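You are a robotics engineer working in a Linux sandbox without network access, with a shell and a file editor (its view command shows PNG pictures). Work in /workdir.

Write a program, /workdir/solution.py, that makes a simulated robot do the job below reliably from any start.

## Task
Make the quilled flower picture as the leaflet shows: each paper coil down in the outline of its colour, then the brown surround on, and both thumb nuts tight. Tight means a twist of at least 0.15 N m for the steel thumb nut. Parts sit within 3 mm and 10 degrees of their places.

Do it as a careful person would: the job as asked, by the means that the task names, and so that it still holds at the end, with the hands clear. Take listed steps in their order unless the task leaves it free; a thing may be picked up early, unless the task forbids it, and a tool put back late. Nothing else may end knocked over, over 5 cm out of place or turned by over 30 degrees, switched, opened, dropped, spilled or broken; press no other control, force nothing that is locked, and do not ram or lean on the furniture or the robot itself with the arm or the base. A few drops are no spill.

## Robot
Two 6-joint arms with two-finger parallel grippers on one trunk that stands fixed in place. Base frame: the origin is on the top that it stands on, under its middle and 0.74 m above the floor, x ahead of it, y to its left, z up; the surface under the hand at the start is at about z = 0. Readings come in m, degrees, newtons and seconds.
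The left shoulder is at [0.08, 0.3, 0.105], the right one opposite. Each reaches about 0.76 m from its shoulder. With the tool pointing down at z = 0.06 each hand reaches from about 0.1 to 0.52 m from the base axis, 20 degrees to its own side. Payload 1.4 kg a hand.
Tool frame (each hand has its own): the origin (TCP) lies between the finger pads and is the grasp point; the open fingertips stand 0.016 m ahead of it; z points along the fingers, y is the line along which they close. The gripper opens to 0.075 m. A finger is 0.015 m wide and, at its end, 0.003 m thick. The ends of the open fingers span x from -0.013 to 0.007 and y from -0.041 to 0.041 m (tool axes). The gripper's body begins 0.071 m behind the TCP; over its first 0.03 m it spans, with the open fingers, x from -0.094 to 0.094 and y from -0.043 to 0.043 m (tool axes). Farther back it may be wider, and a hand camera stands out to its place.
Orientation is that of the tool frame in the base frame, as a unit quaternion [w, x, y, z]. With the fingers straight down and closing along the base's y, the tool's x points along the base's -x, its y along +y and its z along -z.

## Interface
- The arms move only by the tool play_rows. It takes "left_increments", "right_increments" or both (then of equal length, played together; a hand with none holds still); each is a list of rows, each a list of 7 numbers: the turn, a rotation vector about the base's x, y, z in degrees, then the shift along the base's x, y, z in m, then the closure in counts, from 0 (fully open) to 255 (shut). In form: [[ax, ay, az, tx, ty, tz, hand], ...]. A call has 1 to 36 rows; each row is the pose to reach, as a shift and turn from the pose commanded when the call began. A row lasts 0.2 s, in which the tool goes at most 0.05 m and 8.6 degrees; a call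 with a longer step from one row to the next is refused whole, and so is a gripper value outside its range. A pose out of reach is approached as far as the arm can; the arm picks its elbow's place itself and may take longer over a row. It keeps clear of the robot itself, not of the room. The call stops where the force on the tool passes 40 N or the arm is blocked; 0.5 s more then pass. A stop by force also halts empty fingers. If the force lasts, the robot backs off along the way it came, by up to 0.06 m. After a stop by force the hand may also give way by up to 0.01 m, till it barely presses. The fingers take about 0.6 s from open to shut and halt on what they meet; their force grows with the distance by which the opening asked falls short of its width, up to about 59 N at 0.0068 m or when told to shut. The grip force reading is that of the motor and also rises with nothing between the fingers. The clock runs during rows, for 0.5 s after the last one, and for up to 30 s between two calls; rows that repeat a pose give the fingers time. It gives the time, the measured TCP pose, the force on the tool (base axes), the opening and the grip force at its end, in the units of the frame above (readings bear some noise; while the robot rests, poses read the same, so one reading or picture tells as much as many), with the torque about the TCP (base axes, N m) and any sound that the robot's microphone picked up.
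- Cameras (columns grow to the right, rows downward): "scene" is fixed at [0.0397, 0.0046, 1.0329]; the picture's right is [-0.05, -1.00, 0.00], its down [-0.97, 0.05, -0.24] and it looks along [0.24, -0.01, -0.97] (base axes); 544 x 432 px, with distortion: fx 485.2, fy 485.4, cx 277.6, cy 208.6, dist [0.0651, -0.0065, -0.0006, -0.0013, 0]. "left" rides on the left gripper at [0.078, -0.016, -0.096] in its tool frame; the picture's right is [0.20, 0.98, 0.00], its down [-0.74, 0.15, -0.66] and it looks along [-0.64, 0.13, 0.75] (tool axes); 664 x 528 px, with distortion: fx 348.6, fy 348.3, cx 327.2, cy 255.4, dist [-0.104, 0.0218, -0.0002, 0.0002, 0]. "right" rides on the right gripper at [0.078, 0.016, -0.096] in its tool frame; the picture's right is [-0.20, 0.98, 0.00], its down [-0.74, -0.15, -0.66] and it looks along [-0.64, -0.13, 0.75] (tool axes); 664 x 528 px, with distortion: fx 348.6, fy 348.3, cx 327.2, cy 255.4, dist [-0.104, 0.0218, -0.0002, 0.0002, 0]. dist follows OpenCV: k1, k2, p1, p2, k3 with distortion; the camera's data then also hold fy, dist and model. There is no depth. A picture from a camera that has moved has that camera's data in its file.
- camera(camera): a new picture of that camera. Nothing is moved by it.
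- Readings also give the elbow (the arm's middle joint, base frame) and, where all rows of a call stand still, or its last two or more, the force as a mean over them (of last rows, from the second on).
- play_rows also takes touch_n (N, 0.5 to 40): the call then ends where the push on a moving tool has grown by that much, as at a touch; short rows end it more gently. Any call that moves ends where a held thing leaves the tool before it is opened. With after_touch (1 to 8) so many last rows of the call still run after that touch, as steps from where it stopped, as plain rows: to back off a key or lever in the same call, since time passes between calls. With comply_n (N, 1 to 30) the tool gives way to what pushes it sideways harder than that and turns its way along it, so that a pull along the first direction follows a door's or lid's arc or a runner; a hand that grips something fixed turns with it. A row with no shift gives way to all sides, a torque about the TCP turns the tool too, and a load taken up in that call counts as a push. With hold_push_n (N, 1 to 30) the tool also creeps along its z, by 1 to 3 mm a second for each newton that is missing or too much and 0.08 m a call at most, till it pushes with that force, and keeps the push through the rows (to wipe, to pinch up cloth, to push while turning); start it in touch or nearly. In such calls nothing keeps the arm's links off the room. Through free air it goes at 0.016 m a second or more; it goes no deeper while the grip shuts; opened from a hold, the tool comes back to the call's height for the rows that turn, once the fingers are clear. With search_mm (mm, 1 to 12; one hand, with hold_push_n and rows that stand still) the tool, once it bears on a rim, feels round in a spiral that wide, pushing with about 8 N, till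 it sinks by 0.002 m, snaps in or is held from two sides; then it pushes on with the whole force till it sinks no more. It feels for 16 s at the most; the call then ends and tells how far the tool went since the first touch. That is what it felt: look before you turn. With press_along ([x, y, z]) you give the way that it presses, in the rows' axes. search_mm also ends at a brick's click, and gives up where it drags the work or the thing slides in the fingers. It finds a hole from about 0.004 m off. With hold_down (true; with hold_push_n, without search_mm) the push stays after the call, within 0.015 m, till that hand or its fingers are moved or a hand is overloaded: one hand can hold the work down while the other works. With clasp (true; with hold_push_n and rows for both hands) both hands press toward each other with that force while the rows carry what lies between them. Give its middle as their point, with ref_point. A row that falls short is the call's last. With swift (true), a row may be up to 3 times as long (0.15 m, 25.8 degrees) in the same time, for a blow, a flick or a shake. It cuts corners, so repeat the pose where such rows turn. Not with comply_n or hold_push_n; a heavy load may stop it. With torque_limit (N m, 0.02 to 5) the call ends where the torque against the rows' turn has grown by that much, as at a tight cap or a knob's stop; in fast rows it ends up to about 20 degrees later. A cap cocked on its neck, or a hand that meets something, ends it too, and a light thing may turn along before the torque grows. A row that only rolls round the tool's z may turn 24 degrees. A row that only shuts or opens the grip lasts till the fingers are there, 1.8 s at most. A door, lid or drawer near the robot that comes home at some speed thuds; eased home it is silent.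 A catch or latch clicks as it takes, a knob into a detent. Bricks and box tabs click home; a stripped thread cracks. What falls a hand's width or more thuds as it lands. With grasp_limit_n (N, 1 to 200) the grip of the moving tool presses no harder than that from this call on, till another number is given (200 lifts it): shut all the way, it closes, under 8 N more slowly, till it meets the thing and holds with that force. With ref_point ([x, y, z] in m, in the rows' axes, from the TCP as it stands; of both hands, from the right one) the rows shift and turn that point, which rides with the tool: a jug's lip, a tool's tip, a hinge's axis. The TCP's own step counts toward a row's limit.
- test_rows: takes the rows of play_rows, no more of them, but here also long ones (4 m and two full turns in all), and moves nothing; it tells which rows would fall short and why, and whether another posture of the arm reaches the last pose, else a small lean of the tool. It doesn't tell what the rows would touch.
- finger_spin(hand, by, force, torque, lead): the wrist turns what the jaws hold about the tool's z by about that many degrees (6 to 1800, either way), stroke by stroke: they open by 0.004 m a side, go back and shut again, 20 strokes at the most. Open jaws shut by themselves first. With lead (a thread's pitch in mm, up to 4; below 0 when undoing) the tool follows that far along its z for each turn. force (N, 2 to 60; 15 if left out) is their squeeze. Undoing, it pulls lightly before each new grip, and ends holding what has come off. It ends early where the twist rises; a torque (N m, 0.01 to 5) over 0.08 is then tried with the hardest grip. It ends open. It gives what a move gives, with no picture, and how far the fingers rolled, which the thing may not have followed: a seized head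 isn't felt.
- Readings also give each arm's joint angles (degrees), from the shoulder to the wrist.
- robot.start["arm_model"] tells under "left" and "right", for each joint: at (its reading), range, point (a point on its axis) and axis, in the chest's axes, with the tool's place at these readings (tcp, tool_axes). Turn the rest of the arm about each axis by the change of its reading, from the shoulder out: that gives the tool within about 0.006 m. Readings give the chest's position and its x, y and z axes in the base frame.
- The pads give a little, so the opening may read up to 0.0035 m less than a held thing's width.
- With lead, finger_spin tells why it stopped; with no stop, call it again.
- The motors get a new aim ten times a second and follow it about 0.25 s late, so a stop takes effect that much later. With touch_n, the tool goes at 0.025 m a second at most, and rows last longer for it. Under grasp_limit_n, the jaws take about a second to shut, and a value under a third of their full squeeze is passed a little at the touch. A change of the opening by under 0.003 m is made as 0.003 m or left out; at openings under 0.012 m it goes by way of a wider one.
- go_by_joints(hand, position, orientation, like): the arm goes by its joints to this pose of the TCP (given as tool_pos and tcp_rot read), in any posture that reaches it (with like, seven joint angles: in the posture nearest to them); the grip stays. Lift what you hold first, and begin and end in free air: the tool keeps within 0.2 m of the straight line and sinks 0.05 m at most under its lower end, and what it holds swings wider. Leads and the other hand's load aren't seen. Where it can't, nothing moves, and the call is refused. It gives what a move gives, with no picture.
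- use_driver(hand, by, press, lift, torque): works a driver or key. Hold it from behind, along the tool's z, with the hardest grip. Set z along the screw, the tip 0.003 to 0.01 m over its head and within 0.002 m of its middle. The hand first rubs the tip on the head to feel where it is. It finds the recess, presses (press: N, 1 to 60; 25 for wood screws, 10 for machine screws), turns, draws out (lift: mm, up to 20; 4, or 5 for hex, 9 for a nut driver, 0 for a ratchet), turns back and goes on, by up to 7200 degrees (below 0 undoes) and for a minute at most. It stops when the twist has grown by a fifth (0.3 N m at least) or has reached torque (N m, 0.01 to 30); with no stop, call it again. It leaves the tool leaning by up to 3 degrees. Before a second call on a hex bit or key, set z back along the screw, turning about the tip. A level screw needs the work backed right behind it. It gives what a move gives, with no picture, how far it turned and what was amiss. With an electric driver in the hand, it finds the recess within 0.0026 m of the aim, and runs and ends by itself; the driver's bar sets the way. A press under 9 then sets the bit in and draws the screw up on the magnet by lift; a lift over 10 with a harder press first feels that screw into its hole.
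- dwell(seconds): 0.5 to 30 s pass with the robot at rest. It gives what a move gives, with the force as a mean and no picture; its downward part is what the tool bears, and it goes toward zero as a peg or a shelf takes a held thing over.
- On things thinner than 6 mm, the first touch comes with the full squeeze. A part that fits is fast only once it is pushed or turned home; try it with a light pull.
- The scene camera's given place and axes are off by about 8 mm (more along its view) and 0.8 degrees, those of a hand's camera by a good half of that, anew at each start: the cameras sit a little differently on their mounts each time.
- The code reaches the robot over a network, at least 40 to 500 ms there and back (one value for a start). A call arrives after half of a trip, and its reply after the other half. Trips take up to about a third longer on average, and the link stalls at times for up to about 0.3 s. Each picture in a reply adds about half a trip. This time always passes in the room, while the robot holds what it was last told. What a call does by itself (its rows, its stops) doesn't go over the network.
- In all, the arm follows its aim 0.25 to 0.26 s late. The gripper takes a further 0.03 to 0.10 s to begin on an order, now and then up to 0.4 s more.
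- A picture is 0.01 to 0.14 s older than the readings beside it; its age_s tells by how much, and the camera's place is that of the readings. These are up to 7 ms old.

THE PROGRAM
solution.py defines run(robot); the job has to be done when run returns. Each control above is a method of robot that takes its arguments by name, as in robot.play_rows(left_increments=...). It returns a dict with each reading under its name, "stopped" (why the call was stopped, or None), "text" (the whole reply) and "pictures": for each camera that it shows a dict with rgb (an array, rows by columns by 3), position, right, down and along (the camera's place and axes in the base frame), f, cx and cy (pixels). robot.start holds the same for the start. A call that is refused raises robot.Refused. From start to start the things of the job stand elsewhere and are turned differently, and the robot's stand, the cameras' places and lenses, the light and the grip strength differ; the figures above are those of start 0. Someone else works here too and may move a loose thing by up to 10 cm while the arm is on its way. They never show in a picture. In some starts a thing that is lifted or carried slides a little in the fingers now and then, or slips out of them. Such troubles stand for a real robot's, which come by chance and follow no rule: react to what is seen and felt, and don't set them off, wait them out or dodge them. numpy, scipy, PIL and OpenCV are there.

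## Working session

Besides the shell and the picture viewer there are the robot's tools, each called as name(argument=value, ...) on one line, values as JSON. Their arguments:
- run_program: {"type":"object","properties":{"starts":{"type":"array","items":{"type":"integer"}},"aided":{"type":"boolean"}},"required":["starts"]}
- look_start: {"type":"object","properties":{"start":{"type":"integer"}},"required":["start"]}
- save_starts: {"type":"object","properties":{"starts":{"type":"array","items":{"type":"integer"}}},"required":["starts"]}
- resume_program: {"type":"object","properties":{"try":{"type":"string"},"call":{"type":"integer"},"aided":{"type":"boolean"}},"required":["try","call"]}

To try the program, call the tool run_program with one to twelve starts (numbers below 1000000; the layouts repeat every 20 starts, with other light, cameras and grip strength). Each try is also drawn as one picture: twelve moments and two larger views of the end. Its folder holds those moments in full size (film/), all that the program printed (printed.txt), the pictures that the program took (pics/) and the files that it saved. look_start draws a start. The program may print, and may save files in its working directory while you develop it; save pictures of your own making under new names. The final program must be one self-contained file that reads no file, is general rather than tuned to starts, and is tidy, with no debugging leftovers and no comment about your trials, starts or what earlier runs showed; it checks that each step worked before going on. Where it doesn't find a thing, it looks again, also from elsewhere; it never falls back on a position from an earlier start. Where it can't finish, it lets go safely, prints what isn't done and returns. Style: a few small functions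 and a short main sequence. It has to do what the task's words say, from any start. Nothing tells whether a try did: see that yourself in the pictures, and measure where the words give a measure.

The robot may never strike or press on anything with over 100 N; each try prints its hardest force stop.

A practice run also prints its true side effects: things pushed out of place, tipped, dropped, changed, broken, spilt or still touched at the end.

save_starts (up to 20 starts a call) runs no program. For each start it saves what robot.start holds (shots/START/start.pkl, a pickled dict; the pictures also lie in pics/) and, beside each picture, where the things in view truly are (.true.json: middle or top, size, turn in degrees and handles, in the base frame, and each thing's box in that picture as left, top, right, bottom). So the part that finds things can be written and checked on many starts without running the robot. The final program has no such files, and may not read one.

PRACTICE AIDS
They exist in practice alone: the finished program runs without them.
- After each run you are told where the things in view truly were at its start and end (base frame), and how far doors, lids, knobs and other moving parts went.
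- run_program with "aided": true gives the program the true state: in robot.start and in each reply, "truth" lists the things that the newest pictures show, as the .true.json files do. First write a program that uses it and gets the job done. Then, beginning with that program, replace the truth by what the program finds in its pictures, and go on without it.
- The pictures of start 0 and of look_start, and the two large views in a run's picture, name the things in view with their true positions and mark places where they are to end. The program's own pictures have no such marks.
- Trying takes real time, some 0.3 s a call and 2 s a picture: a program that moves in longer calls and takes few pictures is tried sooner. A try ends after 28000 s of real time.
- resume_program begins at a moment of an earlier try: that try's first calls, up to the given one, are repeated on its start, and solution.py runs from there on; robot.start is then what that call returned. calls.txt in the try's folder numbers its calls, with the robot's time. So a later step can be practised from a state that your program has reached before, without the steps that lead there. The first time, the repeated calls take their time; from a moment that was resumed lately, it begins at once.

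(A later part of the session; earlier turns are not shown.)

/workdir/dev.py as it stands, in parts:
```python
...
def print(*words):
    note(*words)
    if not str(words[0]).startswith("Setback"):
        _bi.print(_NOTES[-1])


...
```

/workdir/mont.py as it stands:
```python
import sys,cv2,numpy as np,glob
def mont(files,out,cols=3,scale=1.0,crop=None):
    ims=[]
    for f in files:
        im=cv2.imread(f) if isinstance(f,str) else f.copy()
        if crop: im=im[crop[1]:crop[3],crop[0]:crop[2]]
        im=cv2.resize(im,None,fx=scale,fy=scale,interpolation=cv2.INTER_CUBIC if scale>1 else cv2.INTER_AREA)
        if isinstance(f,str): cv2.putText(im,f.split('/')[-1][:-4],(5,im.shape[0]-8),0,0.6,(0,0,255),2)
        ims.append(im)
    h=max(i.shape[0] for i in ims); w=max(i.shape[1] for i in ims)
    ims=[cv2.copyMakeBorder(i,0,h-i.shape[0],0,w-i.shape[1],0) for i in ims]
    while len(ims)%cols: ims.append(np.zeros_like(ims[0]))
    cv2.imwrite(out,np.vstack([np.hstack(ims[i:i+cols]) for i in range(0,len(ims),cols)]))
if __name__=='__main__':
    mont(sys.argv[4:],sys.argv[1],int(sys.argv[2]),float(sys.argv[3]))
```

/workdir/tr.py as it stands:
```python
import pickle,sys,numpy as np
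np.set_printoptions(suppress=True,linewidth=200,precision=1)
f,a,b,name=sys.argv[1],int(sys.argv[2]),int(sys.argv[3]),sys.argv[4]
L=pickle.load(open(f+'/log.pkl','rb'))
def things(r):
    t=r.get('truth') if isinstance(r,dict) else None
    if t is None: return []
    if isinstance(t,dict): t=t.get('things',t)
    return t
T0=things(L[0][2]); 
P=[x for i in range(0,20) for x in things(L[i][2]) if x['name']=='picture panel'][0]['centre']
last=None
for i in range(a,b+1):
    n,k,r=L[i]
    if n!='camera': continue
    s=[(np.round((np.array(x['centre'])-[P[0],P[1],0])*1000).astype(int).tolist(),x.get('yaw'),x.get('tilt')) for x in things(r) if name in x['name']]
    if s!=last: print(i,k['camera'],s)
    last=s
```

View /workdir/runs/026_start250/film.png

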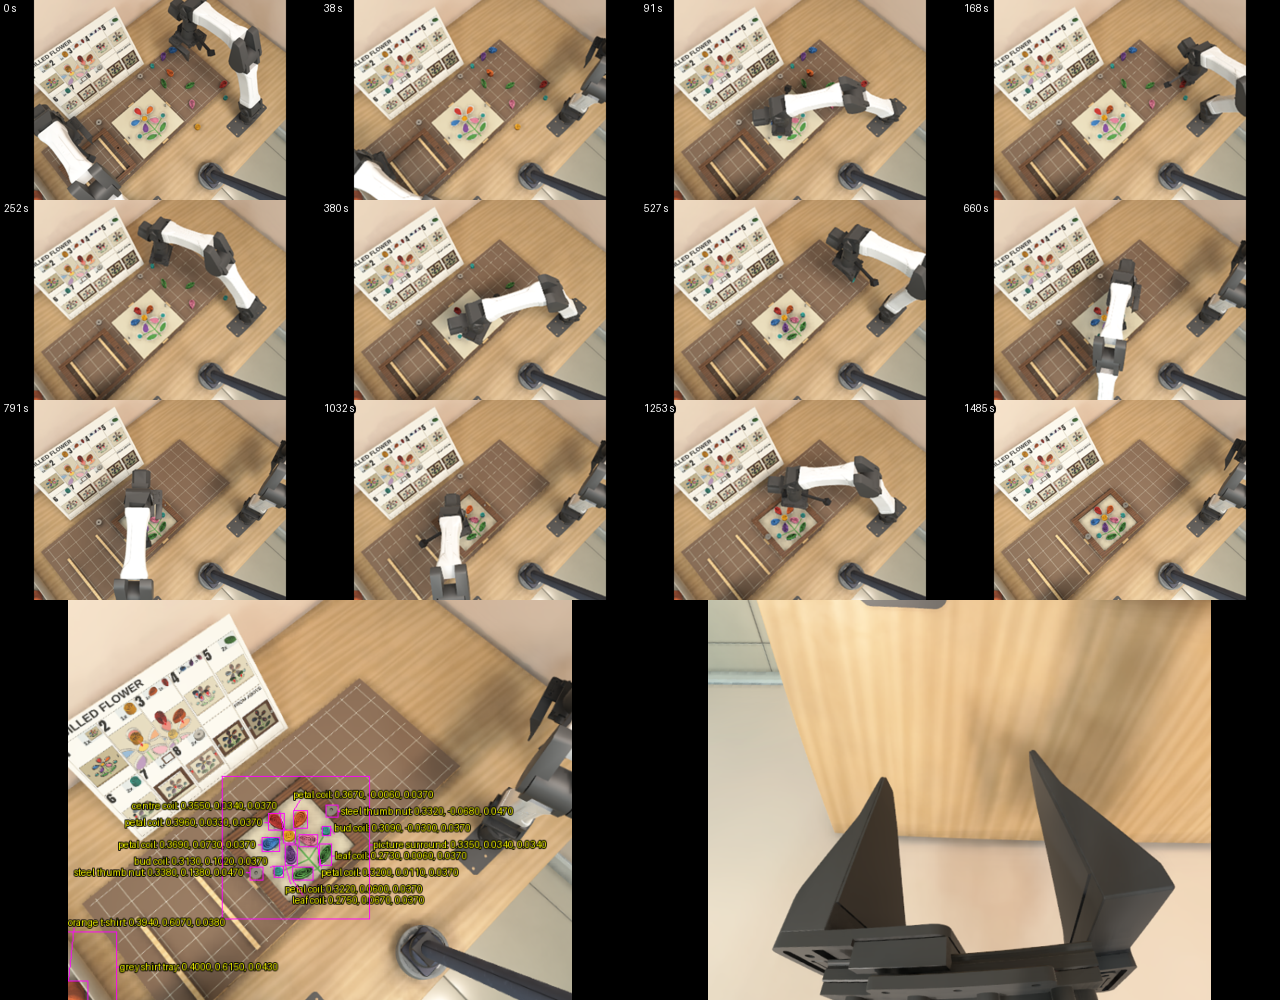

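```bash
cd /workdir && ls runs/026_start250 && cat > endchk.py <<'EOF'
import sys,glob,re,json,numpy as np
sys.path.insert(0,'.')
import quill as q
for f in sorted(glob.glob('runs/%s_*'%sys.argv[1])):
    print(f, [x for x in sorted(__import__('os').listdir(f)) if not x.startswith('ckpt')])
    break
EOF
python endchk.py 026; for f in runs/026_*; do echo $f caught $(grep -c caught $f/notes.txt) relay $(grep -c ' relay ' $f/notes.txt) final $(grep -c ' final ' $f/notes.txt) inspect $(grep -c 'inspect' $f/notes.txt); done; cat runs/026_start250/printed.txt | tail -5
```

```text
calls.txt
ckpt_117.txt
ckpt_143.txt
ckpt_173.txt
ckpt_198.txt
ckpt_22.txt
ckpt_221.txt
ckpt_246.txt
ckpt_252.txt
ckpt_326.txt
ckpt_379.txt
ckpt_403.txt
ckpt_45.txt
ckpt_497.txt
ckpt_528.txt
ckpt_69.txt
ckpt_93.txt
film
film.png
log.pkl
notes.txt
pics
printed.txt
solution.py
runs/026_start240 ['calls.txt', 'film', 'film.png', 'log.pkl', 'notes.txt', 'pics', 'printed.txt', 'solution.py']
runs/026_start240 caught 0 relay 5 final 12 inspect 62
runs/026_start241 caught 2 relay 10 final 13 inspect 62
runs/026_start242 caught 0 relay 6 final 12 inspect 62
runs/026_start244 caught 3 relay 2 final 14 inspect 62
runs/026_start246 caught 0 relay 4 final 12 inspect 62
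runs/026_start247 caught 0 relay 9 final 12 inspect 62
runs/026_start249 caught 0 relay 4 final 13 inspect 65
runs/026_start250 caught 0 relay 0 final 12 inspect 64
runs/026_start251 caught 0 relay 6 final 12 inspect 62
runs/026_start254 caught 0 relay 4 final 12 inspect 63
runs/026_start257 caught 0 relay 1 final 13 inspect 62
runs/026_start258 caught 0 relay 3 final 12 inspect 62
[252] Setback: the right arm stopped: out of reach
[670] The picture is finished.
[670] cpu 65 robot time 1484.8
```

```bash
cd /workdir && cat src/g_acts.py
```

```text
# ---------------------------------------------------------------- carrying parts

def attempt(step, *arguments):
    """What a step gives, or False after a setback."""
    try:
        return step(*arguments)
    except Setback as setback:
        print("Setback:", setback)
        return False


def approach(bench, thing, goal):
    """Looks at a thing from above, plans the next move, and checks from just over the thing where it lies."""
    for _ in range(2):
        bench.observe(bench.go_see(thing.pose[:3, 3], 60), thing)
        move = plan(bench, thing, goal)
        arm, opening = bench.take(move.arm), move.width + PLAY
        depth = thing.corners[:, 2].max() + 4 - carried(move.tool, finger(1, opening))[:, 2].min()
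        arm.travel(move.tool @ pose(depth / move.tool[2, 2] * Z), bench.ground(), opening)
        fit = fit_again(bench.look(arm), thing.shape, thing.pose, bench.ground(thing))
        note("  close", fit.score, gap(thing.pose, fit.pose))
        if fit.score > .8 * thing.shape.clear:
            shift, thing.pose = pose((fit.pose - thing.pose)[:3, 3]), fit.pose
            return move._replace(tool=shift @ move.tool)
    return move


def pick(bench, arm, thing, tool, width):
    """Grips a thing, and looks while it is held down, as its height is known then."""
    arm.glide(tool, 6)
    if not near(arm.tool, tool, 1, 1):
        arm.glide(tool)
    thing.rough = True
    touch = raised(arm.tool, -2)
    arm.grip(thing.shape.force, width)
    arm.press(touch)
    before = arm.tool
    bench.look(arm)
    note("  gripped", gap(tool, arm.tool)[:3], gap(before, arm.tool)[:3])
    arm.load, thing.held = thing, inv(arm.tool) @ thing.pose


def square(thing):
    """Allows for the jaws, which centre an upright thing and set it square to them."""
    handle = thing.held @ pose(thing.shape.handle)
    roll = np.degrees(np.arctan(handle[1, 2] / handle[2, 2]))
    thing.held = nudge(handle, (0, -handle[1, 3], 0, roll, 0, 0)) @ pose(-thing.shape.handle)


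def release(arm, play):
    """Opens the hand by a little and rises."""
    arm.load = None
    arm.open_to(arm.opening + play if arm.opening > 5 else FULL_OPENING / 2)
    arm.rise()


def lay_down(bench, thing, T):
    """Notes that a thing was let go at a pose and has tipped onto its nearest side."""
    fall = unit(np.cross(Z, T[:3, 2])) * (90 * round(slant(T) / 90) - slant(T))
    T = nudge(T, np.r_[0, 0, 0, fall])
    thing.pose, thing.rough = raised(T, -bench.ground(thing).clearance(T, thing.shape.corners)), True


def let_go(bench):
    """After a setback: lowers what a hand still holds onto what lies under it, and opens the hand."""
    for arm in bench.arms:
        thing, arm.load = arm.load, None
        if thing is not None:
            points = np.vstack([carried(thing.held, thing.shape.corners), hand(arm.opening + 8)])
            drop = max(bench.ground(thing).clearance(arm.tool, points), 0)
            lay_down(bench, thing, arm.tool @ thing.held)
            if arm.opening > 5:
                arm.press(raised(arm.tool, -drop))
        if arm.closure == SHUT:
            release(arm, 8)
    return True


def set_down(bench, arm, goal):
    if goal is None:
        raise Setback("there is no room to put a part down")
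    thing = arm.load
    tool = goal @ inv(thing.held)
    arm.travel(raised(tool, 10), bench.ground(thing))
    thing.pose = arm.tool @ thing.held
    bench.look(arm)
    arm.press(tool)
    lay_down(bench, thing, arm.tool @ thing.held)
    release(arm, PLAY + 1)


def fit_held(view, arm, shape, starts, shift, pitch=0):
    """Fits a gripped face; its shift is in doubt along the hand's heading, across that, and in height."""
    axes = np.kron(np.eye(2), about(Z, yaw_of(arm.tool))[:3, :3])
    doubt = axes @ spread(shift, (pitch / 10, pitch, 20 if shape.round else 4))
    return best_fit(track_face(view, shape, start, doubt, 5) for start in starts)


def fit_carried(view, arm, shape, was):
    """Fits a part that may have slid down in the fingers or pitched between them."""
    slid = fit_held(view, arm, shape, [was], (0, .7, 2))
    if slid.score < .75:
        further = fit_held(view, arm, shape, raised(was, [-5, -10]), (0, .7, 2))
        slid = further if further.score > slid.score + .1 else slid
    pitches = np.outer([0] if slid.score > .75 else [0, 14, -14, 28, -28], np.r_[0, 0, 0, arm.tool[:3, 1]])
    pitched = fit_held(view, arm, shape, nudge(was, pitches), (3, 1, 0), 10)
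    note("  in hand", slid.score, gap(was, slid.pose)[[2, 5]], "pitched", pitched.score, gap(was, pitched.pose)[:2], slant(inv(was) @ pitched.pose), arm.opening)
    return pitched if pitched.score > slid.score + .04 and slant(inv(was) @ pitched.pose) > 3.5 else slid


def in_hand(bench, arm, pinned=False):
    """Looks how the load lies between the fingers and tells whether that is as before.

    A picture can't tell its height, which is known only while it is pinned to the ground."""
    thing, was, handle = arm.load, arm.load.held, pose(arm.load.shape.handle)
    thing.pose = arm.tool @ was
    view = bench.look(arm)
    if thing.shape is SURROUND:
        view.pose = arm.mount
        fit = fit_bar(view, was)
    else:
        view.hidden[:] = 0
        fit = (fit_held(view, arm, thing.shape, [arm.tool @ was], (1.5, .7, 0)) if pinned else
               fit_carried(view, arm, thing.shape, arm.tool @ was))
        if pinned: note("  pinned", fit.score, gap(arm.tool @ was, fit.pose)[[0, 1, 5]])
        fit = fit._replace(pose=inv(arm.tool) @ fit.pose)
    if fit.score > .7 * thing.shape.clear:
        thing.held = fit.pose
    thing.pose = arm.tool @ thing.held
    return fit.score > .6 and near(thing.held @ handle, was @ handle, 2.5, 8)


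def carry_to(bench, arm, path, feet):
    """Moves the load through poses on the panel, looks, and gives how far these of its points end off."""
    thing = arm.load

    def due():
        poses = bench.panel @ np.array(path)
        return poses @ about(Z, thing.shape.round * (yaw_of(thing.pose) - yaw_of(poses[-1])))

    arm.follow(due() @ inv(thing.held), 4)
    in_hand(bench, arm)
    off = carried(thing.pose, feet) - carried(due()[-1], feet)
    note("   off", path[-1][2, 3], off[0], off[len(off) // 2], arm.reply[arm.side + "_ft_force"])
    return off


def lower_into(bench, arm, path, feet):
    """Lines the load up at the start of a path and lowers it along that; tells whether it went in.

    Each approach has a run-up, so that the joints' friction acts as it will on the way down."""
    run_up = nudge(path[0], gap(path[-1], path[0]) / 2)
    for tolerance in .6, .8, 1, np.inf:
        off = carry_to(bench, arm, [run_up, path[0]], feet)
        arm.adjust_trim()
        if norm(off[:, :2], axis=1).max() < tolerance:
            break
    off = carry_to(bench, arm, path[1:], feet)
    return max(*off[:, 2], *norm(off[:, :2], axis=1)) < arm.load.shape.slack


def seat(bench, arm, goal):
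    """Lowers the load into its place and tells whether it went in; where it catches, the touch tells its height."""
    thing = arm.load
    feet, mouth = thing.shape.feet, goal[2, 3] - thing.shape.height / 2 + thing.shape.depth
    square(thing)
    in_hand(bench, arm, pinned=True)
    gripped = thing.held
    arm.travel(raised(goal, thing.shape.depth + HOVER) @ inv(thing.held), bench.ground(thing))
    in_hand(bench, arm)
    for _ in range(3):
        if slant(inv(gripped) @ thing.held) > 10:
            break
        if lower_into(bench, arm, raised(goal, [thing.shape.depth + 2.5, 0]), feet):
            return True
        error = mouth - .4 - carried(thing.pose, feet)[:, 2].max()
        note("  caught", error)
        thing.held = inv(arm.tool) @ along_ray(thing.pose, arm.tool @ arm.mount, np.clip(error, -4, 4))
    return False


def bring(bench, place):
    """Gets a loose coil or nut into its place, over as many moves as that takes; if it catches, grasps it anew."""
    thing = bench.find(place.colour, place.pose)
    for _ in range(6):
        _, arm, tool, width, goal, final = approach(bench, thing, place.pose)
        note(thing.colour, arm.side, "final" if final else "relay", thing.pose[:3, 3], round(slant(thing.pose)), "tilt", round(180 - slant(tool)))
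        pick(bench, arm, thing, tool, width)
        if final:
            bench.tried.add(place)
            if attempt(seat, bench, arm, goal):
                return release(arm, 8)
            note("Setback: grasping anew")
            arm.grip(thing.shape.force, width)
            goal = best_set_down(bench, arm, thing, inv(thing.held), width, 0, goal[None])[1]
        set_down(bench, arm, goal)


def fill(bench, place):
    """Sees to it that a part sits in its place; tells whether one does."""
    if place in bench.tried and bench.inspect(place):
        return True
    bring(bench, place)
    return bench.inspect(place)


# ---------------------------------------------------------------- the surround

FLIGHT = 40, 62


def surround_grasp(bench, surround):
    """The easiest grasp across a hole: the arm, the surround turned so that it is the first hole, grasp and home."""
    ground, options = bench.ground(surround), []
    for turn, heading, tilt, end in lattice((0, 180), (0, 180), (-10, 0, 10, 20), (0, 180)):
        start, home = surround.pose @ about(Z, turn), HOME @ about(Z, end)
        grasp = (pose(SURROUND.handle + (abs(tilt) / 10 - 3) * Z, heading * Z) @ DOWN @ about(Y, -tilt)
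                 @ pose(-TIP * Z))
        tools = np.array([T @ lift @ grasp for T in (start, home) for lift in (np.eye(4), hung(*FLIGHT))])
        cost = .3 * abs(tilt) + norm(gap(start, home)[3:])
        options += [(cost + effort(arm, tools, ground, SURROUND.width + 8).sum(), arm, start, grasp, home)
                    for arm in bench.arms]
    cost, *best = min(options, key=lambda option: option[0])
    if cost == np.inf:
        raise Setback("the surround can't be grasped")
    return best


def take_surround(bench, surround):
    """Grips the surround; gives the arm and the pose where it belongs."""
    arm, surround.pose, grasp, home = surround_grasp(bench, surround)
    note(arm.side, gap(DOWN, grasp))
    bench.take(arm).travel(raised(surround.pose, 20) @ grasp, bench.ground(), SURROUND.width + 14)
    if fit_bar(bench.look(arm), surround.pose).score < .45:
        bench.things.remove(surround)
        raise Setback("the surround is not where it was")
    pick(bench, arm, surround, surround.pose @ grasp, SURROUND.width)
    square(surround)
    return arm, home


def hung(first, second):
    """The shift and tilt that lift the surround's two holes by these heights."""
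    tilt = np.degrees((first - second) / np.ptp(STUDS[:, 1]))
    return pose(((first + second) / 2 - 6) * Z, tilt * X) @ pose(6 * Z)


def fly(arm, *stations):
    """Carries the surround over these poses, so high that it clears the studs even if it sags."""
    tools = [pose((*T[:2, 3], HOME[2, 3]), yaw_of(T) * Z) @ hung(*FLIGHT) @ inv(arm.load.held) for T in stations]
    arm.follow([raised(arm.tool, (tools[0] - arm.tool)[2, 3]), *tools], 12)


def wiggled(above, below, shift, turn):
    """A path of the surround between two poses that sways to all sides and about its first hole."""
    t, hole = np.linspace(0, 1, 36), pose(SURROUND.handle)
    sway = np.column_stack([shift * np.sin(4 * t), shift * np.cos(4 * t), 0 * t, 0 * t, 0 * t, turn + 0 * t])
    straight = nudge(above, np.outer(t, gap(above, below)))
    return nudge(straight @ hole, np.sin(10 * np.pi * t)[:, None] * sway) @ inv(hole)


def thread_surround(bench, arm, home):
    """Lowers the hole in the hand over its stud, then the other hole, then both over the studs' shoulders."""
    for station in arm.load.pose, home:
        fly(arm, station)
        if not in_hand(bench, arm):
            raise Setback("the surround has slid in the fingers")
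    arm.glide(home @ hung(31, 38) @ inv(arm.load.held))
    shifts = pose(at_height([(0, 0), (0, 0), (1.2, 0), (-1.2, 0), (0, 1), (0, -1)], 0))
    stages = ((shifts @ home)[:, None] @ np.array([hung(27, 34), hung(17, 28)]),
              [wiggled(home @ hung(17, 27.5), home @ hung(15, 15), 1, turn) for turn in (1.2, 1.2, 1.8, 1.8)],
              [wiggled(home @ hung(14.5, 14.5), home @ hung(3, 3), shift, 1.2) for shift in (2, 2, 3, 3)])
    for paths, feet in zip(stages, (SURROUND.feet[:1], SURROUND.feet[1:], SURROUND.feet)):
        if not any(lower_into(bench, arm, path, feet) for path in paths):
            raise Setback("the surround keeps catching")
    arm.press(bench.panel @ home @ hung(-1, -1) @ inv(arm.load.held))
    arm.load.pose = bench.panel @ home
    release(arm, 9)


def put_back(arm, home):
    """Lays the surround on its rack, to be grasped anew."""
    rack = RACK @ about(Z, yaw_of(home))
    fly(arm, arm.tool @ arm.load.held, rack)
    arm.follow([rack @ hung(*heights) @ inv(arm.load.held) for heights in ((18, 24), (3, 3))], (12, 4))
    arm.load.pose = rack
    release(arm, 9)


def surround_sits(bench, surround):
    bench.observe(bench.go_see(surround.pose[:3, 3], 150), surround)
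    return any(near(surround.pose, bench.panel @ HOME @ about(Z, end), 2.5, 1.5) for end in (0, 180))


def lay_surround(bench):
    surround = bench.find("brown", HOME)
    if surround_sits(bench, surround):
        return True
    arm, home = take_surround(bench, surround)
    try:
        thread_surround(bench, arm, home)
    except Setback:
        arm.grip(SURROUND.force, SURROUND.width)
        put_back(arm, home)
        raise
    return surround_sits(bench, surround)


# ---------------------------------------------------------------- the nuts

TWIST, STROKES = .25, 24


def stroke(arm, nut):
    """Upright tool poses that turn a nut clockwise over the wrist's range and lean on it a little."""
    out = nut[:3, 3] - arm.root[:3, 3]
    yaws = np.degrees(np.arctan2(out[1], out[0])) + np.linspace(80, -80, 23)
    return pose(nut[:3, 3] - 4 * Z, np.outer(yaws, Z)) @ DOWN @ pose((1, 0, -TIP))


def tighten(bench, place):
    """Turns a nut in strokes until it is down on the surround and has twice held against the twist."""
    ground, opening, stops = bench.ground(bench.placed[place]), NUT.width + 8, 0
    arm = bench.take(min(bench.arms, key=lambda arm: effort(arm, stroke(arm, place.pose), ground, opening).max()))
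    arm.travel(raised(stroke(arm, place.pose)[0], 15), ground, opening)
    nut = place.pose
    for _ in range(STROKES):
        seen = fit_place(bench.look(arm), NUT, bench.panel @ place.pose)[0]
        nut = nut if seen is None else seen
        tools = stroke(arm, nut)
        if not near(arm.tool, tools[0], 1.5, 5):
            arm.glide(tools[0], 5)
        arm.grip(NUT.force, NUT.width)
        stops = 0 if arm.play(arm.solve(tools[1:])[0], torque_limit=TWIST) else stops + 1
        note("  turned", nut[2, 3], stops, gap(tools[-1], arm.tool)[[0, 1, 2, 5]], arm.reply[arm.side + "_ft_force"], arm.reply[arm.side + "_ft_torque"][2])
        if stops >= 2 and nut[2, 3] < SURROUND_TOP + NUT.height / 2 + 2.5:
            release(arm, 9)
            return True
        arm.open_to(opening)
        arm.follow(tools[np.abs(gap(tools, arm.tool)[:, 5]).argmin()::-1], 8)
        arm.adjust_trim()
    arm.rise()
    return False


def fasten(bench, place):
    return fill(bench, place) and tighten(bench, place)


# ---------------------------------------------------------------- the job

def persist(bench, step, *arguments, tries=6):
    """Repeats a step until it tells that it has worked."""
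    return any(attempt(let_go, bench) and attempt(step, bench, *arguments) for _ in range(tries))


def get_ready(bench):
    bench.measure_room()
    return all(bench.calibrate(arm) for arm in bench.arms)


def withdraw(bench):
    bench.take()
    return True


def missing_coils(bench):
    """Checks each coil, puts it right if need be, and names those that are not in place."""
    return [f"a {place.colour} coil" for place in FLOWER if not persist(bench, fill, place, tries=3)]


def make_picture(bench):
    """Does the steps in the leaflet's order and gives what is left undone."""
    if not persist(bench, get_ready, tries=3):
        return ["everything, as the hands can't find their bearings"]
    for place in FLOWER:
        persist(bench, fill, place)
    missing = missing_coils(bench)
    if missing:
        return missing + ["the surround", "the nuts"]
    if not persist(bench, lay_surround):
        return ["the surround", "the nuts"]
    loose = ["a nut" for place in NUTS if not persist(bench, fasten, place)]
    return missing_coils(bench) + loose


def run(robot):
    undone, tried = ["everything"], set()
    for _ in range(3):
        try:
            bench = Bench(robot, tried)
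            undone = make_picture(bench)
            persist(bench, withdraw)
        except (Setback, Lost) as trouble:
            print("Setback:", trouble)
        if not undone:
            break
    print(f"Not done: {', '.join(undone)}." if undone else "The picture is finished.")
```

```bash
cd /workdir && sed -n '/^\[3[2-6][0-9]\]/p' runs/026_start241/notes.txt | cut -c1-170 | head -50; echo ======; sed -n '/^\[\(2[5-9]\|3[0-4]\)[0-9]\]/p' runs/026_start244/notes.txt | cut -c1-170 | head -80
```

```text
[320]   in hand 0.98 [-0. -0.] pitched 0.99 [ 0.  -0.1] 0.88 18.2
[320]    off 46.0 [ 1.5 -0.6 -0.6] [ 1.4 -0.6 -0.6] [2.4, 4.4, 0.6]
[322]   in hand 0.99 [ 0. -0.] pitched 0.99 [ 0.  -0.1] 0.78 18.2
[322]    off 46.0 [ 0.4 -0.7 -0.7] [ 0.4 -0.7 -0.6] [3.4, 5.1, 1.0]
[324]   in hand 0.99 [-0.   0.2] pitched 0.99 [-0.  -0.1] 0.82 18.2
[324]    off 36.5 [0.1 0.4 1.2] [0.3 0.4 1.1] [-1.8, -3.2, -1.0]
[331] inspect green True [0.2 0.6 0.9] 3.68
[333] inspect green True [ 0.1 -0.3  1. ] 3.72
[340]   close 0.87 [ 0.2 -0.  -0.2  0.1  0.7 -6.7]
[340] teal right final [ 204.7 -177.5   24.5] 0 tilt 20
[345]   gripped [ 0.8 -0.4 -0.8] [ 0.4 -0.8  0.5]
[346]   pinned 0.67 [ 5.4  1.2 14.6]
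[348]   in hand 0.66 [-1.2  8.1] pitched 0.9 [-1.4 -1.1] 1.14 17.2
[350]   in hand 0.58 [-0.   7.4] pitched 0.91 [0.4 0.1] 2.98 17.2
[350]    off 46.0 [-1.1  0.2 -0.3] [-1.1  0.2 -0.3] [1.2, 1.4, 1.1]
[352]   in hand 0.49 [0.  5.5] pitched 0.89 [0.5 0.2] 3.35 17.2
[352]    off 46.0 [-0.5  0.2  0.2] [-0.5  0.2  0.1] [1.3, 1.2, 0.3]
[354]   in hand 0.17 [-0.1 29.3] pitched 0.51 [1.  0.7] 7.79 17.2
[354]    off 36.5 [1.9 1.3 2.4] [1.9 1.3 3.8] [1.9, 2.4, 5.9]
[354]   caught 2.37
[356]   in hand 0.58 [-0.3 -7.4] pitched 0.54 [-0.8 -0.6] 2.05 17.2
[356]    off 46.0 [ 0.8 -1.5 -1.4] [ 0.8 -1.5 -1.4] [0.7, 1.1, 0.8]
[358]   in hand 0.57 [-0.   6.8] pitched 0.56 [-0.2 -0.1] 1.08 17.2
[358]    off 46.0 [-0.1 -0.4  0.1] [-0.1 -0.4  0.2] [1.1, 0.6, 1.1]
[360]   in hand 0.24 [ 2.1 13.5] pitched 0.53 [11.4 13. ] 26.97 17.2
[360]    off 36.5 [ 8.6 14.8  1.1] [ 9.8 15.3  7.9] [1.4, 0.0, 3.3]
[360]   caught -1.9
[360] Setback: grasping anew
======
[252] inspect green True [-0.1 -1.1  0.7] 2.42
[254] inspect green True [-0.3 -1.   0.6] 1.94
[260]   close 0.91 [ 0.3  0.2 -0.4 -0.2  0.8 -9.9]
[260] teal right final [178.5 -46.   24.5] 0 tilt 20
[265]   gripped [-0.7 -0.9 -3.7] [-0.  -0.3 -0.9]
[266]   pinned 0.86 [ 0.1 -0.3 -7.6]
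[268]   in hand 0.85 [-0.   2.2] pitched 0.83 [0.2 0.1] 0.9 17.2
[270]   in hand 0.82 [-0.  -0.1] pitched 0.81 [0.1 0.1] 0.65 17.2
[270]    off 46.0 [-0.1  0.5 -0. ] [-0.1  0.5  0. ] [2.1, -0.6, 1.9]
[272]   in hand 0.83 [ 0.  -0.4] pitched 0.81 [0.1 0.1] 0.8 17.2
[272]    off 36.5 [0.1 0.8 3.5] [0.1 0.8 3.6] [1.5, 1.1, 9.9]
[272]   caught 3.0
[274]   in hand 0.76 [-0.3 20. ] pitched 0.76 [-0.2 -0.3] 0.86 17.2
[274]    off 46.0 [ 0.3 -0.2 -0.4] [ 0.3 -0.2 -0.4] [1.1, 1.7, 4.7]
[276]   in hand 0.53 [ 0.7 20.9] pitched 0.85 [2.3 3.2] 8.92 17.2
[276]    off 36.5 [2.9 4.1 5.3] [2.8 4.  7.3] [-1.0, -2.0, 15.0]
[276]   caught -1.15
[278]   in hand 0.94 [  0.1 -12.9] pitched 0.94 [-0.   0.1] 0.48 17.2
[278]    off 46.0 [-0.4 -0.3 -1.7] [-0.4 -0.3 -1.8] [0.4, 0.0, 1.2]
[280]   in hand 0.9 [0.5 9.6] pitched 0.92 [0.1 0.1] 2.57 16.9
[280]    off 36.5 [-0.  -0.   4.9] [-0.  -0.   4.9] [2.2, 2.7, 11.7]
[280]   caught 1.68
[280] Setback: grasping anew
[290]   close 0.98 [-0.3 -0.1  0.6  0.1 -0.4  6.1]
[290] teal right final [-81.  -90.2  36.5] 0 tilt 0
[294]   gripped [ 0.8  0.3 -0.2] [ 0.4  0.1 -0.1]
[295]   pinned 0.91 [ 0.9  0.5 20.2]
[297]   in hand 0.93 [-0.   1.4] pitched 0.94 [-0.1 -0.1] 0.61 17.2
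[299]   in hand 0.93 [-0.  0.] pitched 0.93 [-0.1 -0.1] 0.65 17.2
[299]    off 46.0 [ 0.5 -0.5  0.3] [ 0.5 -0.5  0.4] [-1.7, -1.3, -0.2]
[301]   in hand 0.92 [-0.   0.3] pitched 0.93 [-0.  -0.1] 0.56 17.2
[301]    off 46.0 [ 0.3 -0.4  0.4] [ 0.3 -0.4  0.4] [-0.5, -0.4, 1.2]
[303]   in hand 0.93 [0.  0.1] pitched 0.93 [-0.  -0.1] 0.53 17.2
[303]    off 36.5 [ 0.3 -0.3  0.3] [ 0.3 -0.3  0.3] [4.3, 3.1, 4.0]
[307] inspect teal True [ 0.1 -0.4  0.1] 0.89
[309] inspect teal True [ 0.1 -0.3  0.1] 0.4
[315]   close 0.98 [-0.  -0.2 -0.2  0.4  0.3 -4.6]
[315] teal right final [-153.2 -285.8    8.5] 0 tilt 0
[319]   gripped [-0.4  0.6 -0.3] [-0.1  0.3  0. ]
[320]   pinned 0.95 [-0.6  0.1 -6. ]
[323] Setback: the right arm stopped: out of reach
[323] Setback: grasping anew
[338]   close 0.99 [-0.4 -0.5  0.2 -0.2  0.  -1. ]
[338] teal left final [-81.8 -90.5  36.5] 0 tilt 0
[342]   gripped [-0.1  0.3 -0.6] [-0.2  0.3  0. ]
[343]   pinned 0.97 [ 0.2 -0.2 15.3]
[346]   in hand 0.91 [-0.1 -9.8] pitched 0.91 [-0.2  0.1] 1.18 17.2
[348]   in hand 0.9 [0.  5.5] pitched 0.9 [-0.1  0.1] 0.73 17.2
[348]    off 46.0 [-0.6  0.3 -0.7] [-0.6  0.3 -0.7] [-3.5, 2.6, -0.1]
```

```bash
cd /workdir && cat src/c_arm.py
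```

```text
# ---------------------------------------------------------------- what stands in the way

class Ground:
    """A height map of the bench."""
    CELL, CORNER = 2, np.array([-600, -950])

    def __init__(self):
        self.map = np.zeros((600, 950), np.float32)

    def add(self, points, top, margin=0):
        cells = np.round((np.asarray(points)[:, :2] - self.CORNER) / self.CELL).astype(np.int32)
        hull = cv2.convexHull(np.ascontiguousarray(cells[:, ::-1]))
        mask = cv2.fillConvexPoly(np.zeros(self.map.shape, np.uint8), hull, 1)
        if margin:
            cv2.polylines(mask, [hull], True, 1, round(2 * margin / self.CELL))
        np.maximum(self.map, top, out=self.map, where=mask > 0)

    def height(self, points):
        cells = np.round((points[..., :2] - self.CORNER) / self.CELL).astype(int)
        return self.map[cells[..., 0].clip(0, self.map.shape[0] - 1), cells[..., 1].clip(0, self.map.shape[1] - 1)]

    def clearance(self, T, points):
        points = carried(T, points)
        return (points[..., 2] - self.height(points)).min(-1)

    def hides(self, points, eye):
        rays = eye - points
        over = points + np.multiply.outer([1.5, 4, 7, 11, 16, 22, 30], rays / np.maximum(rays[:, 2:], 1))
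        return (self.height(over) > over[..., 2]).any(0)

    def hit(self, view, pixel, above):
        """Where a pixel's ray first comes within a height of the ground."""
        ray = view.rays(pixel)[0]
        heights = np.arange(min(300, view.pose[2, 3] - 20), -1, -1.)
        points = view.pose[:3, 3] + np.outer((heights - view.pose[2, 3]) / min(ray[2], -.05), ray)
        return points[np.argmax(heights <= self.height(points) + above)]


def in_sight(marks, view, ground, distance):
    eye = view.pose[:3, 3]
    marks = marks[view.sees(marks[:, 0]) & (norm(marks[:, 0] - eye, axis=1) < distance)]
    return marks[~ground.hides(marks[:, 0], eye)]


# ---------------------------------------------------------------- the arms

UPPER_ARM, FOREARM, ELBOW_BEND = 264, 252.3, 13.76
CHAIN = (((0, 0, 0), 2, 0), ((20, 0, 0), 1, 0), ((0, 0, UPPER_ARM), 1, -ELBOW_BEND), ((0, 0, FOREARM), 1, ELBOW_BEND),
         ((0, 0, 73.7), 0, -90), ((0, 0, 0), 2, 0))
FLANGE = pose((44, 0, 166.7))
LOWEST, HIGHEST = np.array([(-110, -52, 25, -88, 2, -118), (110, 118, 156, 88, 178, 118)])
DOWN = about(Y, 180)
FULL_OPENING, SHUT, CRUISE = 75, 255, 76


class Setback(Exception):
    """A step did not go as planned; the job goes on from what is seen then."""


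class Lost(Exception):
    """The board is no longer where it was measured."""


def links(root, joints):
    chain = [np.broadcast_to(root, joints.shape[:-1] + (4, 4))]
    for i, (offset, axis, zero) in enumerate(CHAIN):
        chain.append(chain[-1] @ pose(offset, np.multiply.outer(joints[..., i] + zero, AXES[axis])))
    return chain + [chain[-1] @ FLANGE]


def joints_for(tool):
    """The joint angles for tool poses in the arm's own frame, and their least room to a limit."""
    wrist = tool @ inv(FLANGE)
    swing = np.arctan2(wrist[..., 1, 3], wrist[..., 0, 3])
    M = about(Z, -np.degrees(swing)) @ wrist
    pitch = np.arctan2(M[..., 0, 2], M[..., 2, 2]) % (2 * np.pi)
    out, up = M[..., 0, 3] - 20 - 73.7 * np.sin(pitch), M[..., 2, 3] - 73.7 * np.cos(pitch)
    bend = np.arccos(np.clip((out ** 2 + up ** 2 - UPPER_ARM ** 2 - FOREARM ** 2) / (2 * UPPER_ARM * FOREARM), -1, 1))
    lean = np.arctan2(out, up) - np.arctan2(FOREARM * np.sin(bend), UPPER_ARM + FOREARM * np.cos(bend))
    joints = np.degrees(np.stack([swing, lean, bend, pitch - lean - bend, np.arccos(np.clip(M[..., 1, 2], -1, 1)),
                                  np.arctan2(M[..., 1, 0], M[..., 1, 1])], -1)) + (0, 0, ELBOW_BEND, -ELBOW_BEND, 0, 0)
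    return joints, np.minimum(joints - LOWEST, HIGHEST - joints).min(-1)


class Arm:
    """An arm with its camera, and a filter for the gap between its readings and its true pose.

    The filter holds a twist of each link, each joint's sag and backlash, and a passing error of the tool."""
    LINK_DOUBT = [(20, 20, 8, .7, .7, 1.5)] + [np.r_[2, 2, 2, .3 + 2.7 * AXES[axis]] for _, axis, _ in CHAIN]
    PASSING = np.array([.6, .6, .6, .15, .15, .15])

    def __init__(self, robot, side, base):
        self.robot, self.side, self.base = robot, side, base
        self.outward = 1 if side == "left" else -1
        self.root, self.neighbour = (base @ pose((60, y * self.outward, 105)) for y in (300, -300))
        self.state = np.zeros(60)
        self.covariance = np.diag(np.r_[np.ravel(self.LINK_DOUBT), [.57] * 6, [.17] * 6, self.PASSING] ** 2)
        self.joints, self.backlash = None, np.zeros(6)
        self.closure, self.tint, self.parked, self.load = 0, np.zeros(2), False, None
        self.trim, self.dead_ends = np.zeros(6), []
        self.take_readings(robot.start)
        self.mount = inv(self.read) @ base @ View(robot.start["pictures"][side]).pose
        self.mount_covariance = spread(4.5, .35) ** 2

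    def take_readings(self, reply):
        w, x, y, z = reply[self.side + "_tcp_rot"]
        turn = Rotation.from_quat([x, y, z, w]).as_rotvec(degrees=True)
        self.aim = self.read = self.base @ pose(1000 * np.array(reply[self.side + "_tool_pos"]), turn)
        self.opening = 1000 * reply[self.side + "_grip_width"]
        joints = np.delete(reply[self.side + "_joint angles"], 2)
        if self.side == "left":
            joints = joints * (-1, 1, 1, 1, -1, -1) + (0, 0, 0, 0, 180, 0)
        if self.joints is not None:
            self.backlash = np.clip(self.backlash + (joints - self.joints) / .2, -1, 1)
            self.forget(.15 + norm(joints - self.joints) / 25)
        self.joints, self.reply = joints, reply

    def forget(self, amount):
        keep = np.r_[np.ones(54), np.full(6, np.exp(-amount))]
        self.state *= keep
        self.covariance *= np.outer(keep, keep)
        self.covariance[54:, 54:] += np.diag((1 - keep[-1] ** 2) * self.PASSING ** 2)

    def effects(self, joints):
        """How each entry of the filter's state twists the tool."""
        *chain, tool = links(self.root, joints)
        twists = np.zeros(joints.shape[:-1] + (7, 6, 6))
        for i, link in enumerate(chain):
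            twists[..., i, :3, :3] = twists[..., i, 3:, 3:] = link[..., :3, :3]
            twists[..., i, :3, 3:] = np.radians(np.cross(link[..., :3, :3], (tool - link)[..., :3, 3:], axis=-2))
        jacobian = np.stack([twists[..., i + 1, :, 3 + axis] for i, (_, axis, _) in enumerate(CHAIN)], -1)
        masses = ((1.2, chain[2], chain[3], 2), (1, chain[3], chain[4], 3), (.5, chain[5], chain[5], 4),
                  (.9, chain[6], tool, 6))
        torque = np.stack([sum(-.0098 * kg * np.cross(jacobian[..., 3:, j], ((a + b) / 2 - chain[j + 1])[..., :3, 3])[..., 2]
                               for kg, a, b, link in masses if link > j) for j in range(6)], -1)
        return np.concatenate([*np.moveaxis(twists, -3, 0), jacobian * torque[..., None, :], jacobian * self.backlash,
                               np.broadcast_to(np.eye(6), jacobian.shape)], -1)

    @property
    def tool(self):
        return nudge(self.read, self.effects(self.joints) @ self.state)

    def solve(self, tool):
        """The readings and joint angles that truly give these tool poses, and the room to the limits."""
        read = tool
        for _ in range(3):
            joints = joints_for(inv(self.root) @ read)[0]
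            read = nudge(tool, -self.effects(joints) @ self.state)
        return (read,) + joints_for(inv(self.root) @ read)

    # ---- looking

    def picture(self):
        view = View(self.robot.camera(camera=self.side)["pictures"][self.side], self.tint)
        self.place_camera(view)
        return view

    def place_camera(self, view):
        view.pose, view.hidden[:] = self.mount, 0
        for points in finger(1, self.opening), finger(-1, self.opening):
            for part in points[points[:, 2] >= TIP - 30], points[points[:, 2] <= TIP - 30]:
                view.cover(view.hidden, part, 2.5)
        view.cover(view.hidden, lattice((-3, -90), (-55, 55), (-61, -95)), 2)
        view.pose = self.tool @ self.mount

    def measure_mount(self, view):
        """Finds where the camera truly sits on the hand, from the fingers' outline."""
        best = best_fit(track(view.log[..., 0], lambda T, points: view.project(points, T), finger_marks(self.opening),
                              self.mount @ pose(depth * Z), np.linalg.cholesky(self.mount_covariance), 40)
                        for depth in np.arange(-2, 3) * np.sqrt(self.mount_covariance[2, 2]))
        if best.found.mean() < .6:
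            return False
        self.mount, self.mount_covariance = best.pose, best.covariance + spread(.3, .02) ** 2
        self.place_camera(view)
        return True

    def locate_camera(self, view, landmarks, ground, start=None):
        """Matches the landmarks in a picture and teaches the filter; tells whether that worked."""
        tool, effects = self.tool, self.effects(self.joints)
        expected = effects @ self.covariance @ effects.T
        fit = Fit(tool if start is None else start, expected, np.zeros(1, bool), 0)
        for reach in np.clip(8 + 5 * np.sqrt(np.trace(expected[:3, :3])), 12, 40), 12, 12:
            view.pose = fit.pose @ self.mount
            marks = in_sight(landmarks, view, ground, 450)
            if len(marks) < 40 or fit.found.mean() > .7:
                break
            fit = track(view.log[..., 2], lambda T, points: view.project(points, T @ self.mount), marks, fit.pose,
                        np.linalg.cholesky(expected), reach, 5)
        worked = fit.found.sum() > 30 and fit.found.mean() > .45
        if worked:
            gain = self.covariance @ effects.T @ inv(expected)
            self.state += gain @ gap(tool, fit.pose)
            self.covariance -= gain @ (expected - fit.covariance) @ gain.T
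        view.pose = self.tool @ self.mount
        return worked

    # ---- moving

    def play(self, reads, **options):
        """Plays rows toward these readings; False where a torque limit ended them."""
        twists, axes = gap(self.aim, np.array(reads)), self.base[:3, :3]
        rows = np.column_stack([twists[:, 3:] @ axes, twists[:, :3] @ axes / 1000, np.full(len(reads), self.closure)])
        try:
            reply = self.robot.play_rows(**{self.side + "_increments": rows.tolist()}, **options)
        except self.robot.Refused as refusal:
            raise Setback(f"a move was refused: {refusal}") from None
        self.take_readings(reply)
        stopped = reply["stopped"] or "out of reach" * ("out of reach" in reply["text"])
        if stopped:
            self.trim = np.zeros(6)
            if "torque" in stopped:
                return False
            raise Setback(f"the {self.side} arm stopped: {stopped}")
        self.aim = reads[-1]
        return True

    def follow(self, path, pace):
        """Goes through tool poses in straight legs of at most pace mm a row; an end not reached is noted."""
        rows, self.parked = [self.aim], False
        for read, step in zip(self.solve(np.array(path))[0], np.broadcast_to(pace, len(path))):
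            twist = gap(rows[-1], read)
            count = int(max(norm(twist[:3]) / step, norm(twist[3:]) / 7.5)) + 1
            rows.extend(nudge(rows[-1], np.outer(np.arange(1, count + 1) / count, twist)))
        self.dead_ends.append(path[-1])
        for part in np.array_split(np.array(rows[1:] + rows[-1:]), (len(rows) + 22) // 23):
            self.play(part)
        self.dead_ends.pop()

    def adjust_trim(self):
        """Shifts all later commands by a part of what the free tool has stayed off the last one."""
        short = gap(self.aim, self.read)
        change = .35 * short / max(1, norm(short[:3]) / 3)
        if norm((self.trim + change)[:3]) < 5:
            self.aim, self.trim = nudge(self.aim, change), self.trim + change

    def glide(self, tool, pace=8):
        """A straight move through free air."""
        self.follow([tool], pace)
        self.adjust_trim()

    def press(self, tool):
        """A slow straight move that may end in touch."""
        self.follow([tool], 4)

    def lifted(self, tools):
        """The poses raised to cruising height, leaning outward as far as the reach demands."""
        tools = raised(tools, np.maximum(0, CRUISE - (tools @ pose(TIP * Z))[:, 2, 3]))
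        axes = unit(np.cross((tools - self.root)[:, :3, 3], Z))
        options = nudge(tools, np.multiply.outer(np.arange(0, 31, 3), np.hstack([0 * axes, axes])))
        return options[np.minimum(self.solve(options)[2], 2).argmax(0), np.arange(len(tools))]

    def rise(self):
        self.glide(self.lifted(self.tool[None])[0])

    def route(self, stations):
        """Tool poses along straight lines between joint angles."""
        joints = np.vstack([np.linspace(a, b, int(np.abs(b - a).sum() / 14) + 2)[1:]
                            for a, b in zip(stations, stations[1:])])
        return self.lifted(nudge(links(self.root, joints)[-1], self.effects(joints) @ self.state))

    def travel(self, tool, ground, opening=None):
        """Rises, crosses at cruising height, drawn in if something is in the way, and comes down."""
        if opening is not None:
            self.set_opening(opening)
        ends = self.lifted(np.array([self.tool, tool]))
        first, last = self.solve(ends)[1]
        tucked = [np.array([end[0], 0, 95, 78, 90, end[5]]) for end in (first, last)]
        routes = [self.route([first, *via, last]) for via in ([], tucked[:1], tucked[1:], tucked)]
        points = hand(max(self.opening, opening or 0))
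        route = max(routes, key=lambda tools: min(ground.clearance(tools, points).min(), 0))
        self.follow([ends[0], *route, tool], [12] + [35] * len(route) + [12])
        self.adjust_trim()

    def set_opening(self, opening):
        """Sets the opening for the next move."""
        self.closure = SHUT * (1 - min(opening / FULL_OPENING, 1))

    def open_to(self, opening):
        self.set_opening(opening)
        self.play([self.aim] * 2)

    def grip(self, force, width):
        self.closure = SHUT
        self.play([self.aim] * 3, grasp_limit_n=force)
        if not width - 7 < self.opening < width + 4:
            raise Setback("the part isn't properly between the fingers")
```

```bash
cd /workdir && python tr.py runs/026_start241 336 380 "bud coil" 2>&1 | cut -c1-200 | head -30; cat show.py | head -30; sed -n '/^\[3[6-9][0-9]\]/p' runs/026_start241/notes.txt | cut -c1-170 | head -24
```

```text
336 left [([-131, -364, 9], 89.0, 90), ([204, -177, 25], 13.0, 0)]
345 right [([-131, -364, 9], 89.0, 90), ([206, -177, 27], 15.0, 1)]
348 right [([-131, -364, 9], 89.0, 90), ([-28, -67, 56], 42.0, 0)]
350 right [([-131, -364, 9], 89.0, 90), ([-29, -68, 48], 42.0, 1)]
352 right [([-131, -364, 9], 89.0, 90), ([-28, -68, 49], 42.0, 1)]
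354 right [([-131, -364, 9], 89.0, 90), ([-27, -68, 43], 42.0, 8)]
356 right [([-131, -364, 9], 89.0, 90), ([-26, -69, 46], 42.0, 1)]
358 right [([-131, -364, 9], 89.0, 90), ([-27, -68, 47], 42.0, 1)]
360 right [([-131, -364, 9], 89.0, 90), ([-26, -67, 43], 44.0, 10)]
363 right [([-131, -364, 9], 89.0, 90), ([-98, -167, 42], 45.0, 10)]
368 right [([-131, -364, 9], 89.0, 90), ([-98, -168, 25], 45.0, 0)]
375 right [([-131, -364, 9], 89.0, 90), ([-97, -168, 24], 45.0, 0)]
380 right [([-131, -364, 9], 89.0, 90), ([-21, -68, 57], 178.0, 0)]
import sys
from replay import *
from mont import mont
def pics(folder,ids,cols=3,scale=.8,crop=None,out='v/a.png'):
    r=Replay(folder); ims=[]
    for i in ids:
        j=max(k for k in r.files if k<=i); im=cv2.imread(r.files[j])
        if crop: im=im[crop[1]:crop[3],crop[0]:crop[2]].copy()
        cv2.putText(im,str(j),(5,im.shape[0]-6),0,.5,(0,0,255),1); ims.append(im)
    mont(ims,out,cols,scale)
if __name__=='__main__':
    a=sys.argv
    pics(a[1],[int(x) for x in a[2].split(',')],int(a[3]) if len(a)>3 else 3,float(a[4]) if len(a)>4 else .8,[int(x) for x in a[5].split(',')] if len(a)>5 else None)
[360]   in hand 0.24 [ 2.1 13.5] pitched 0.53 [11.4 13. ] 26.97 17.2
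[360]    off 36.5 [ 8.6 14.8  1.1] [ 9.8 15.3  7.9] [1.4, 0.0, 3.3]
[360]   caught -1.9
[360] Setback: grasping anew
[371]   close 0.97 [-0.1 -0.1  0.  -0.2 -0.2  3. ]
[371] teal right final [ -98.7 -168.5   24.5] 0 tilt 0
[375]   gripped [ 0.3  0.3 -0.7] [0.1 0.4 0.2]
[376]   pinned 0.91 [ 0.2  0.2 18. ]
[380]   in hand 0.88 [ 0. -1.] pitched 0.88 [-0.1  0.1] 0.92 17.2
[382]   in hand 0.89 [-0.   0.3] pitched 0.89 [-0.1  0.1] 0.91 17.2
[382]    off 46.0 [0.2 0.1 0.7] [0.2 0.1 0.7] [0.3, -0.3, 0.6]
[384]   in hand 0.89 [ 0.  -1.9] pitched 0.89 [-0.   0.1] 0.84 17.2
[384]    off 36.5 [ 0.3 -0.1  0.8] [ 0.3 -0.1  0.7] [2.0, 1.1, 3.2]
[389] inspect teal True [0.5 0.1 0.1] 0.43
[391] inspect teal True [0.3 0.3 0.2] 1.0
[396]   close 0.12 [-0.7 -0.9 -0.1  0.1 -0.4 -2. ]
```

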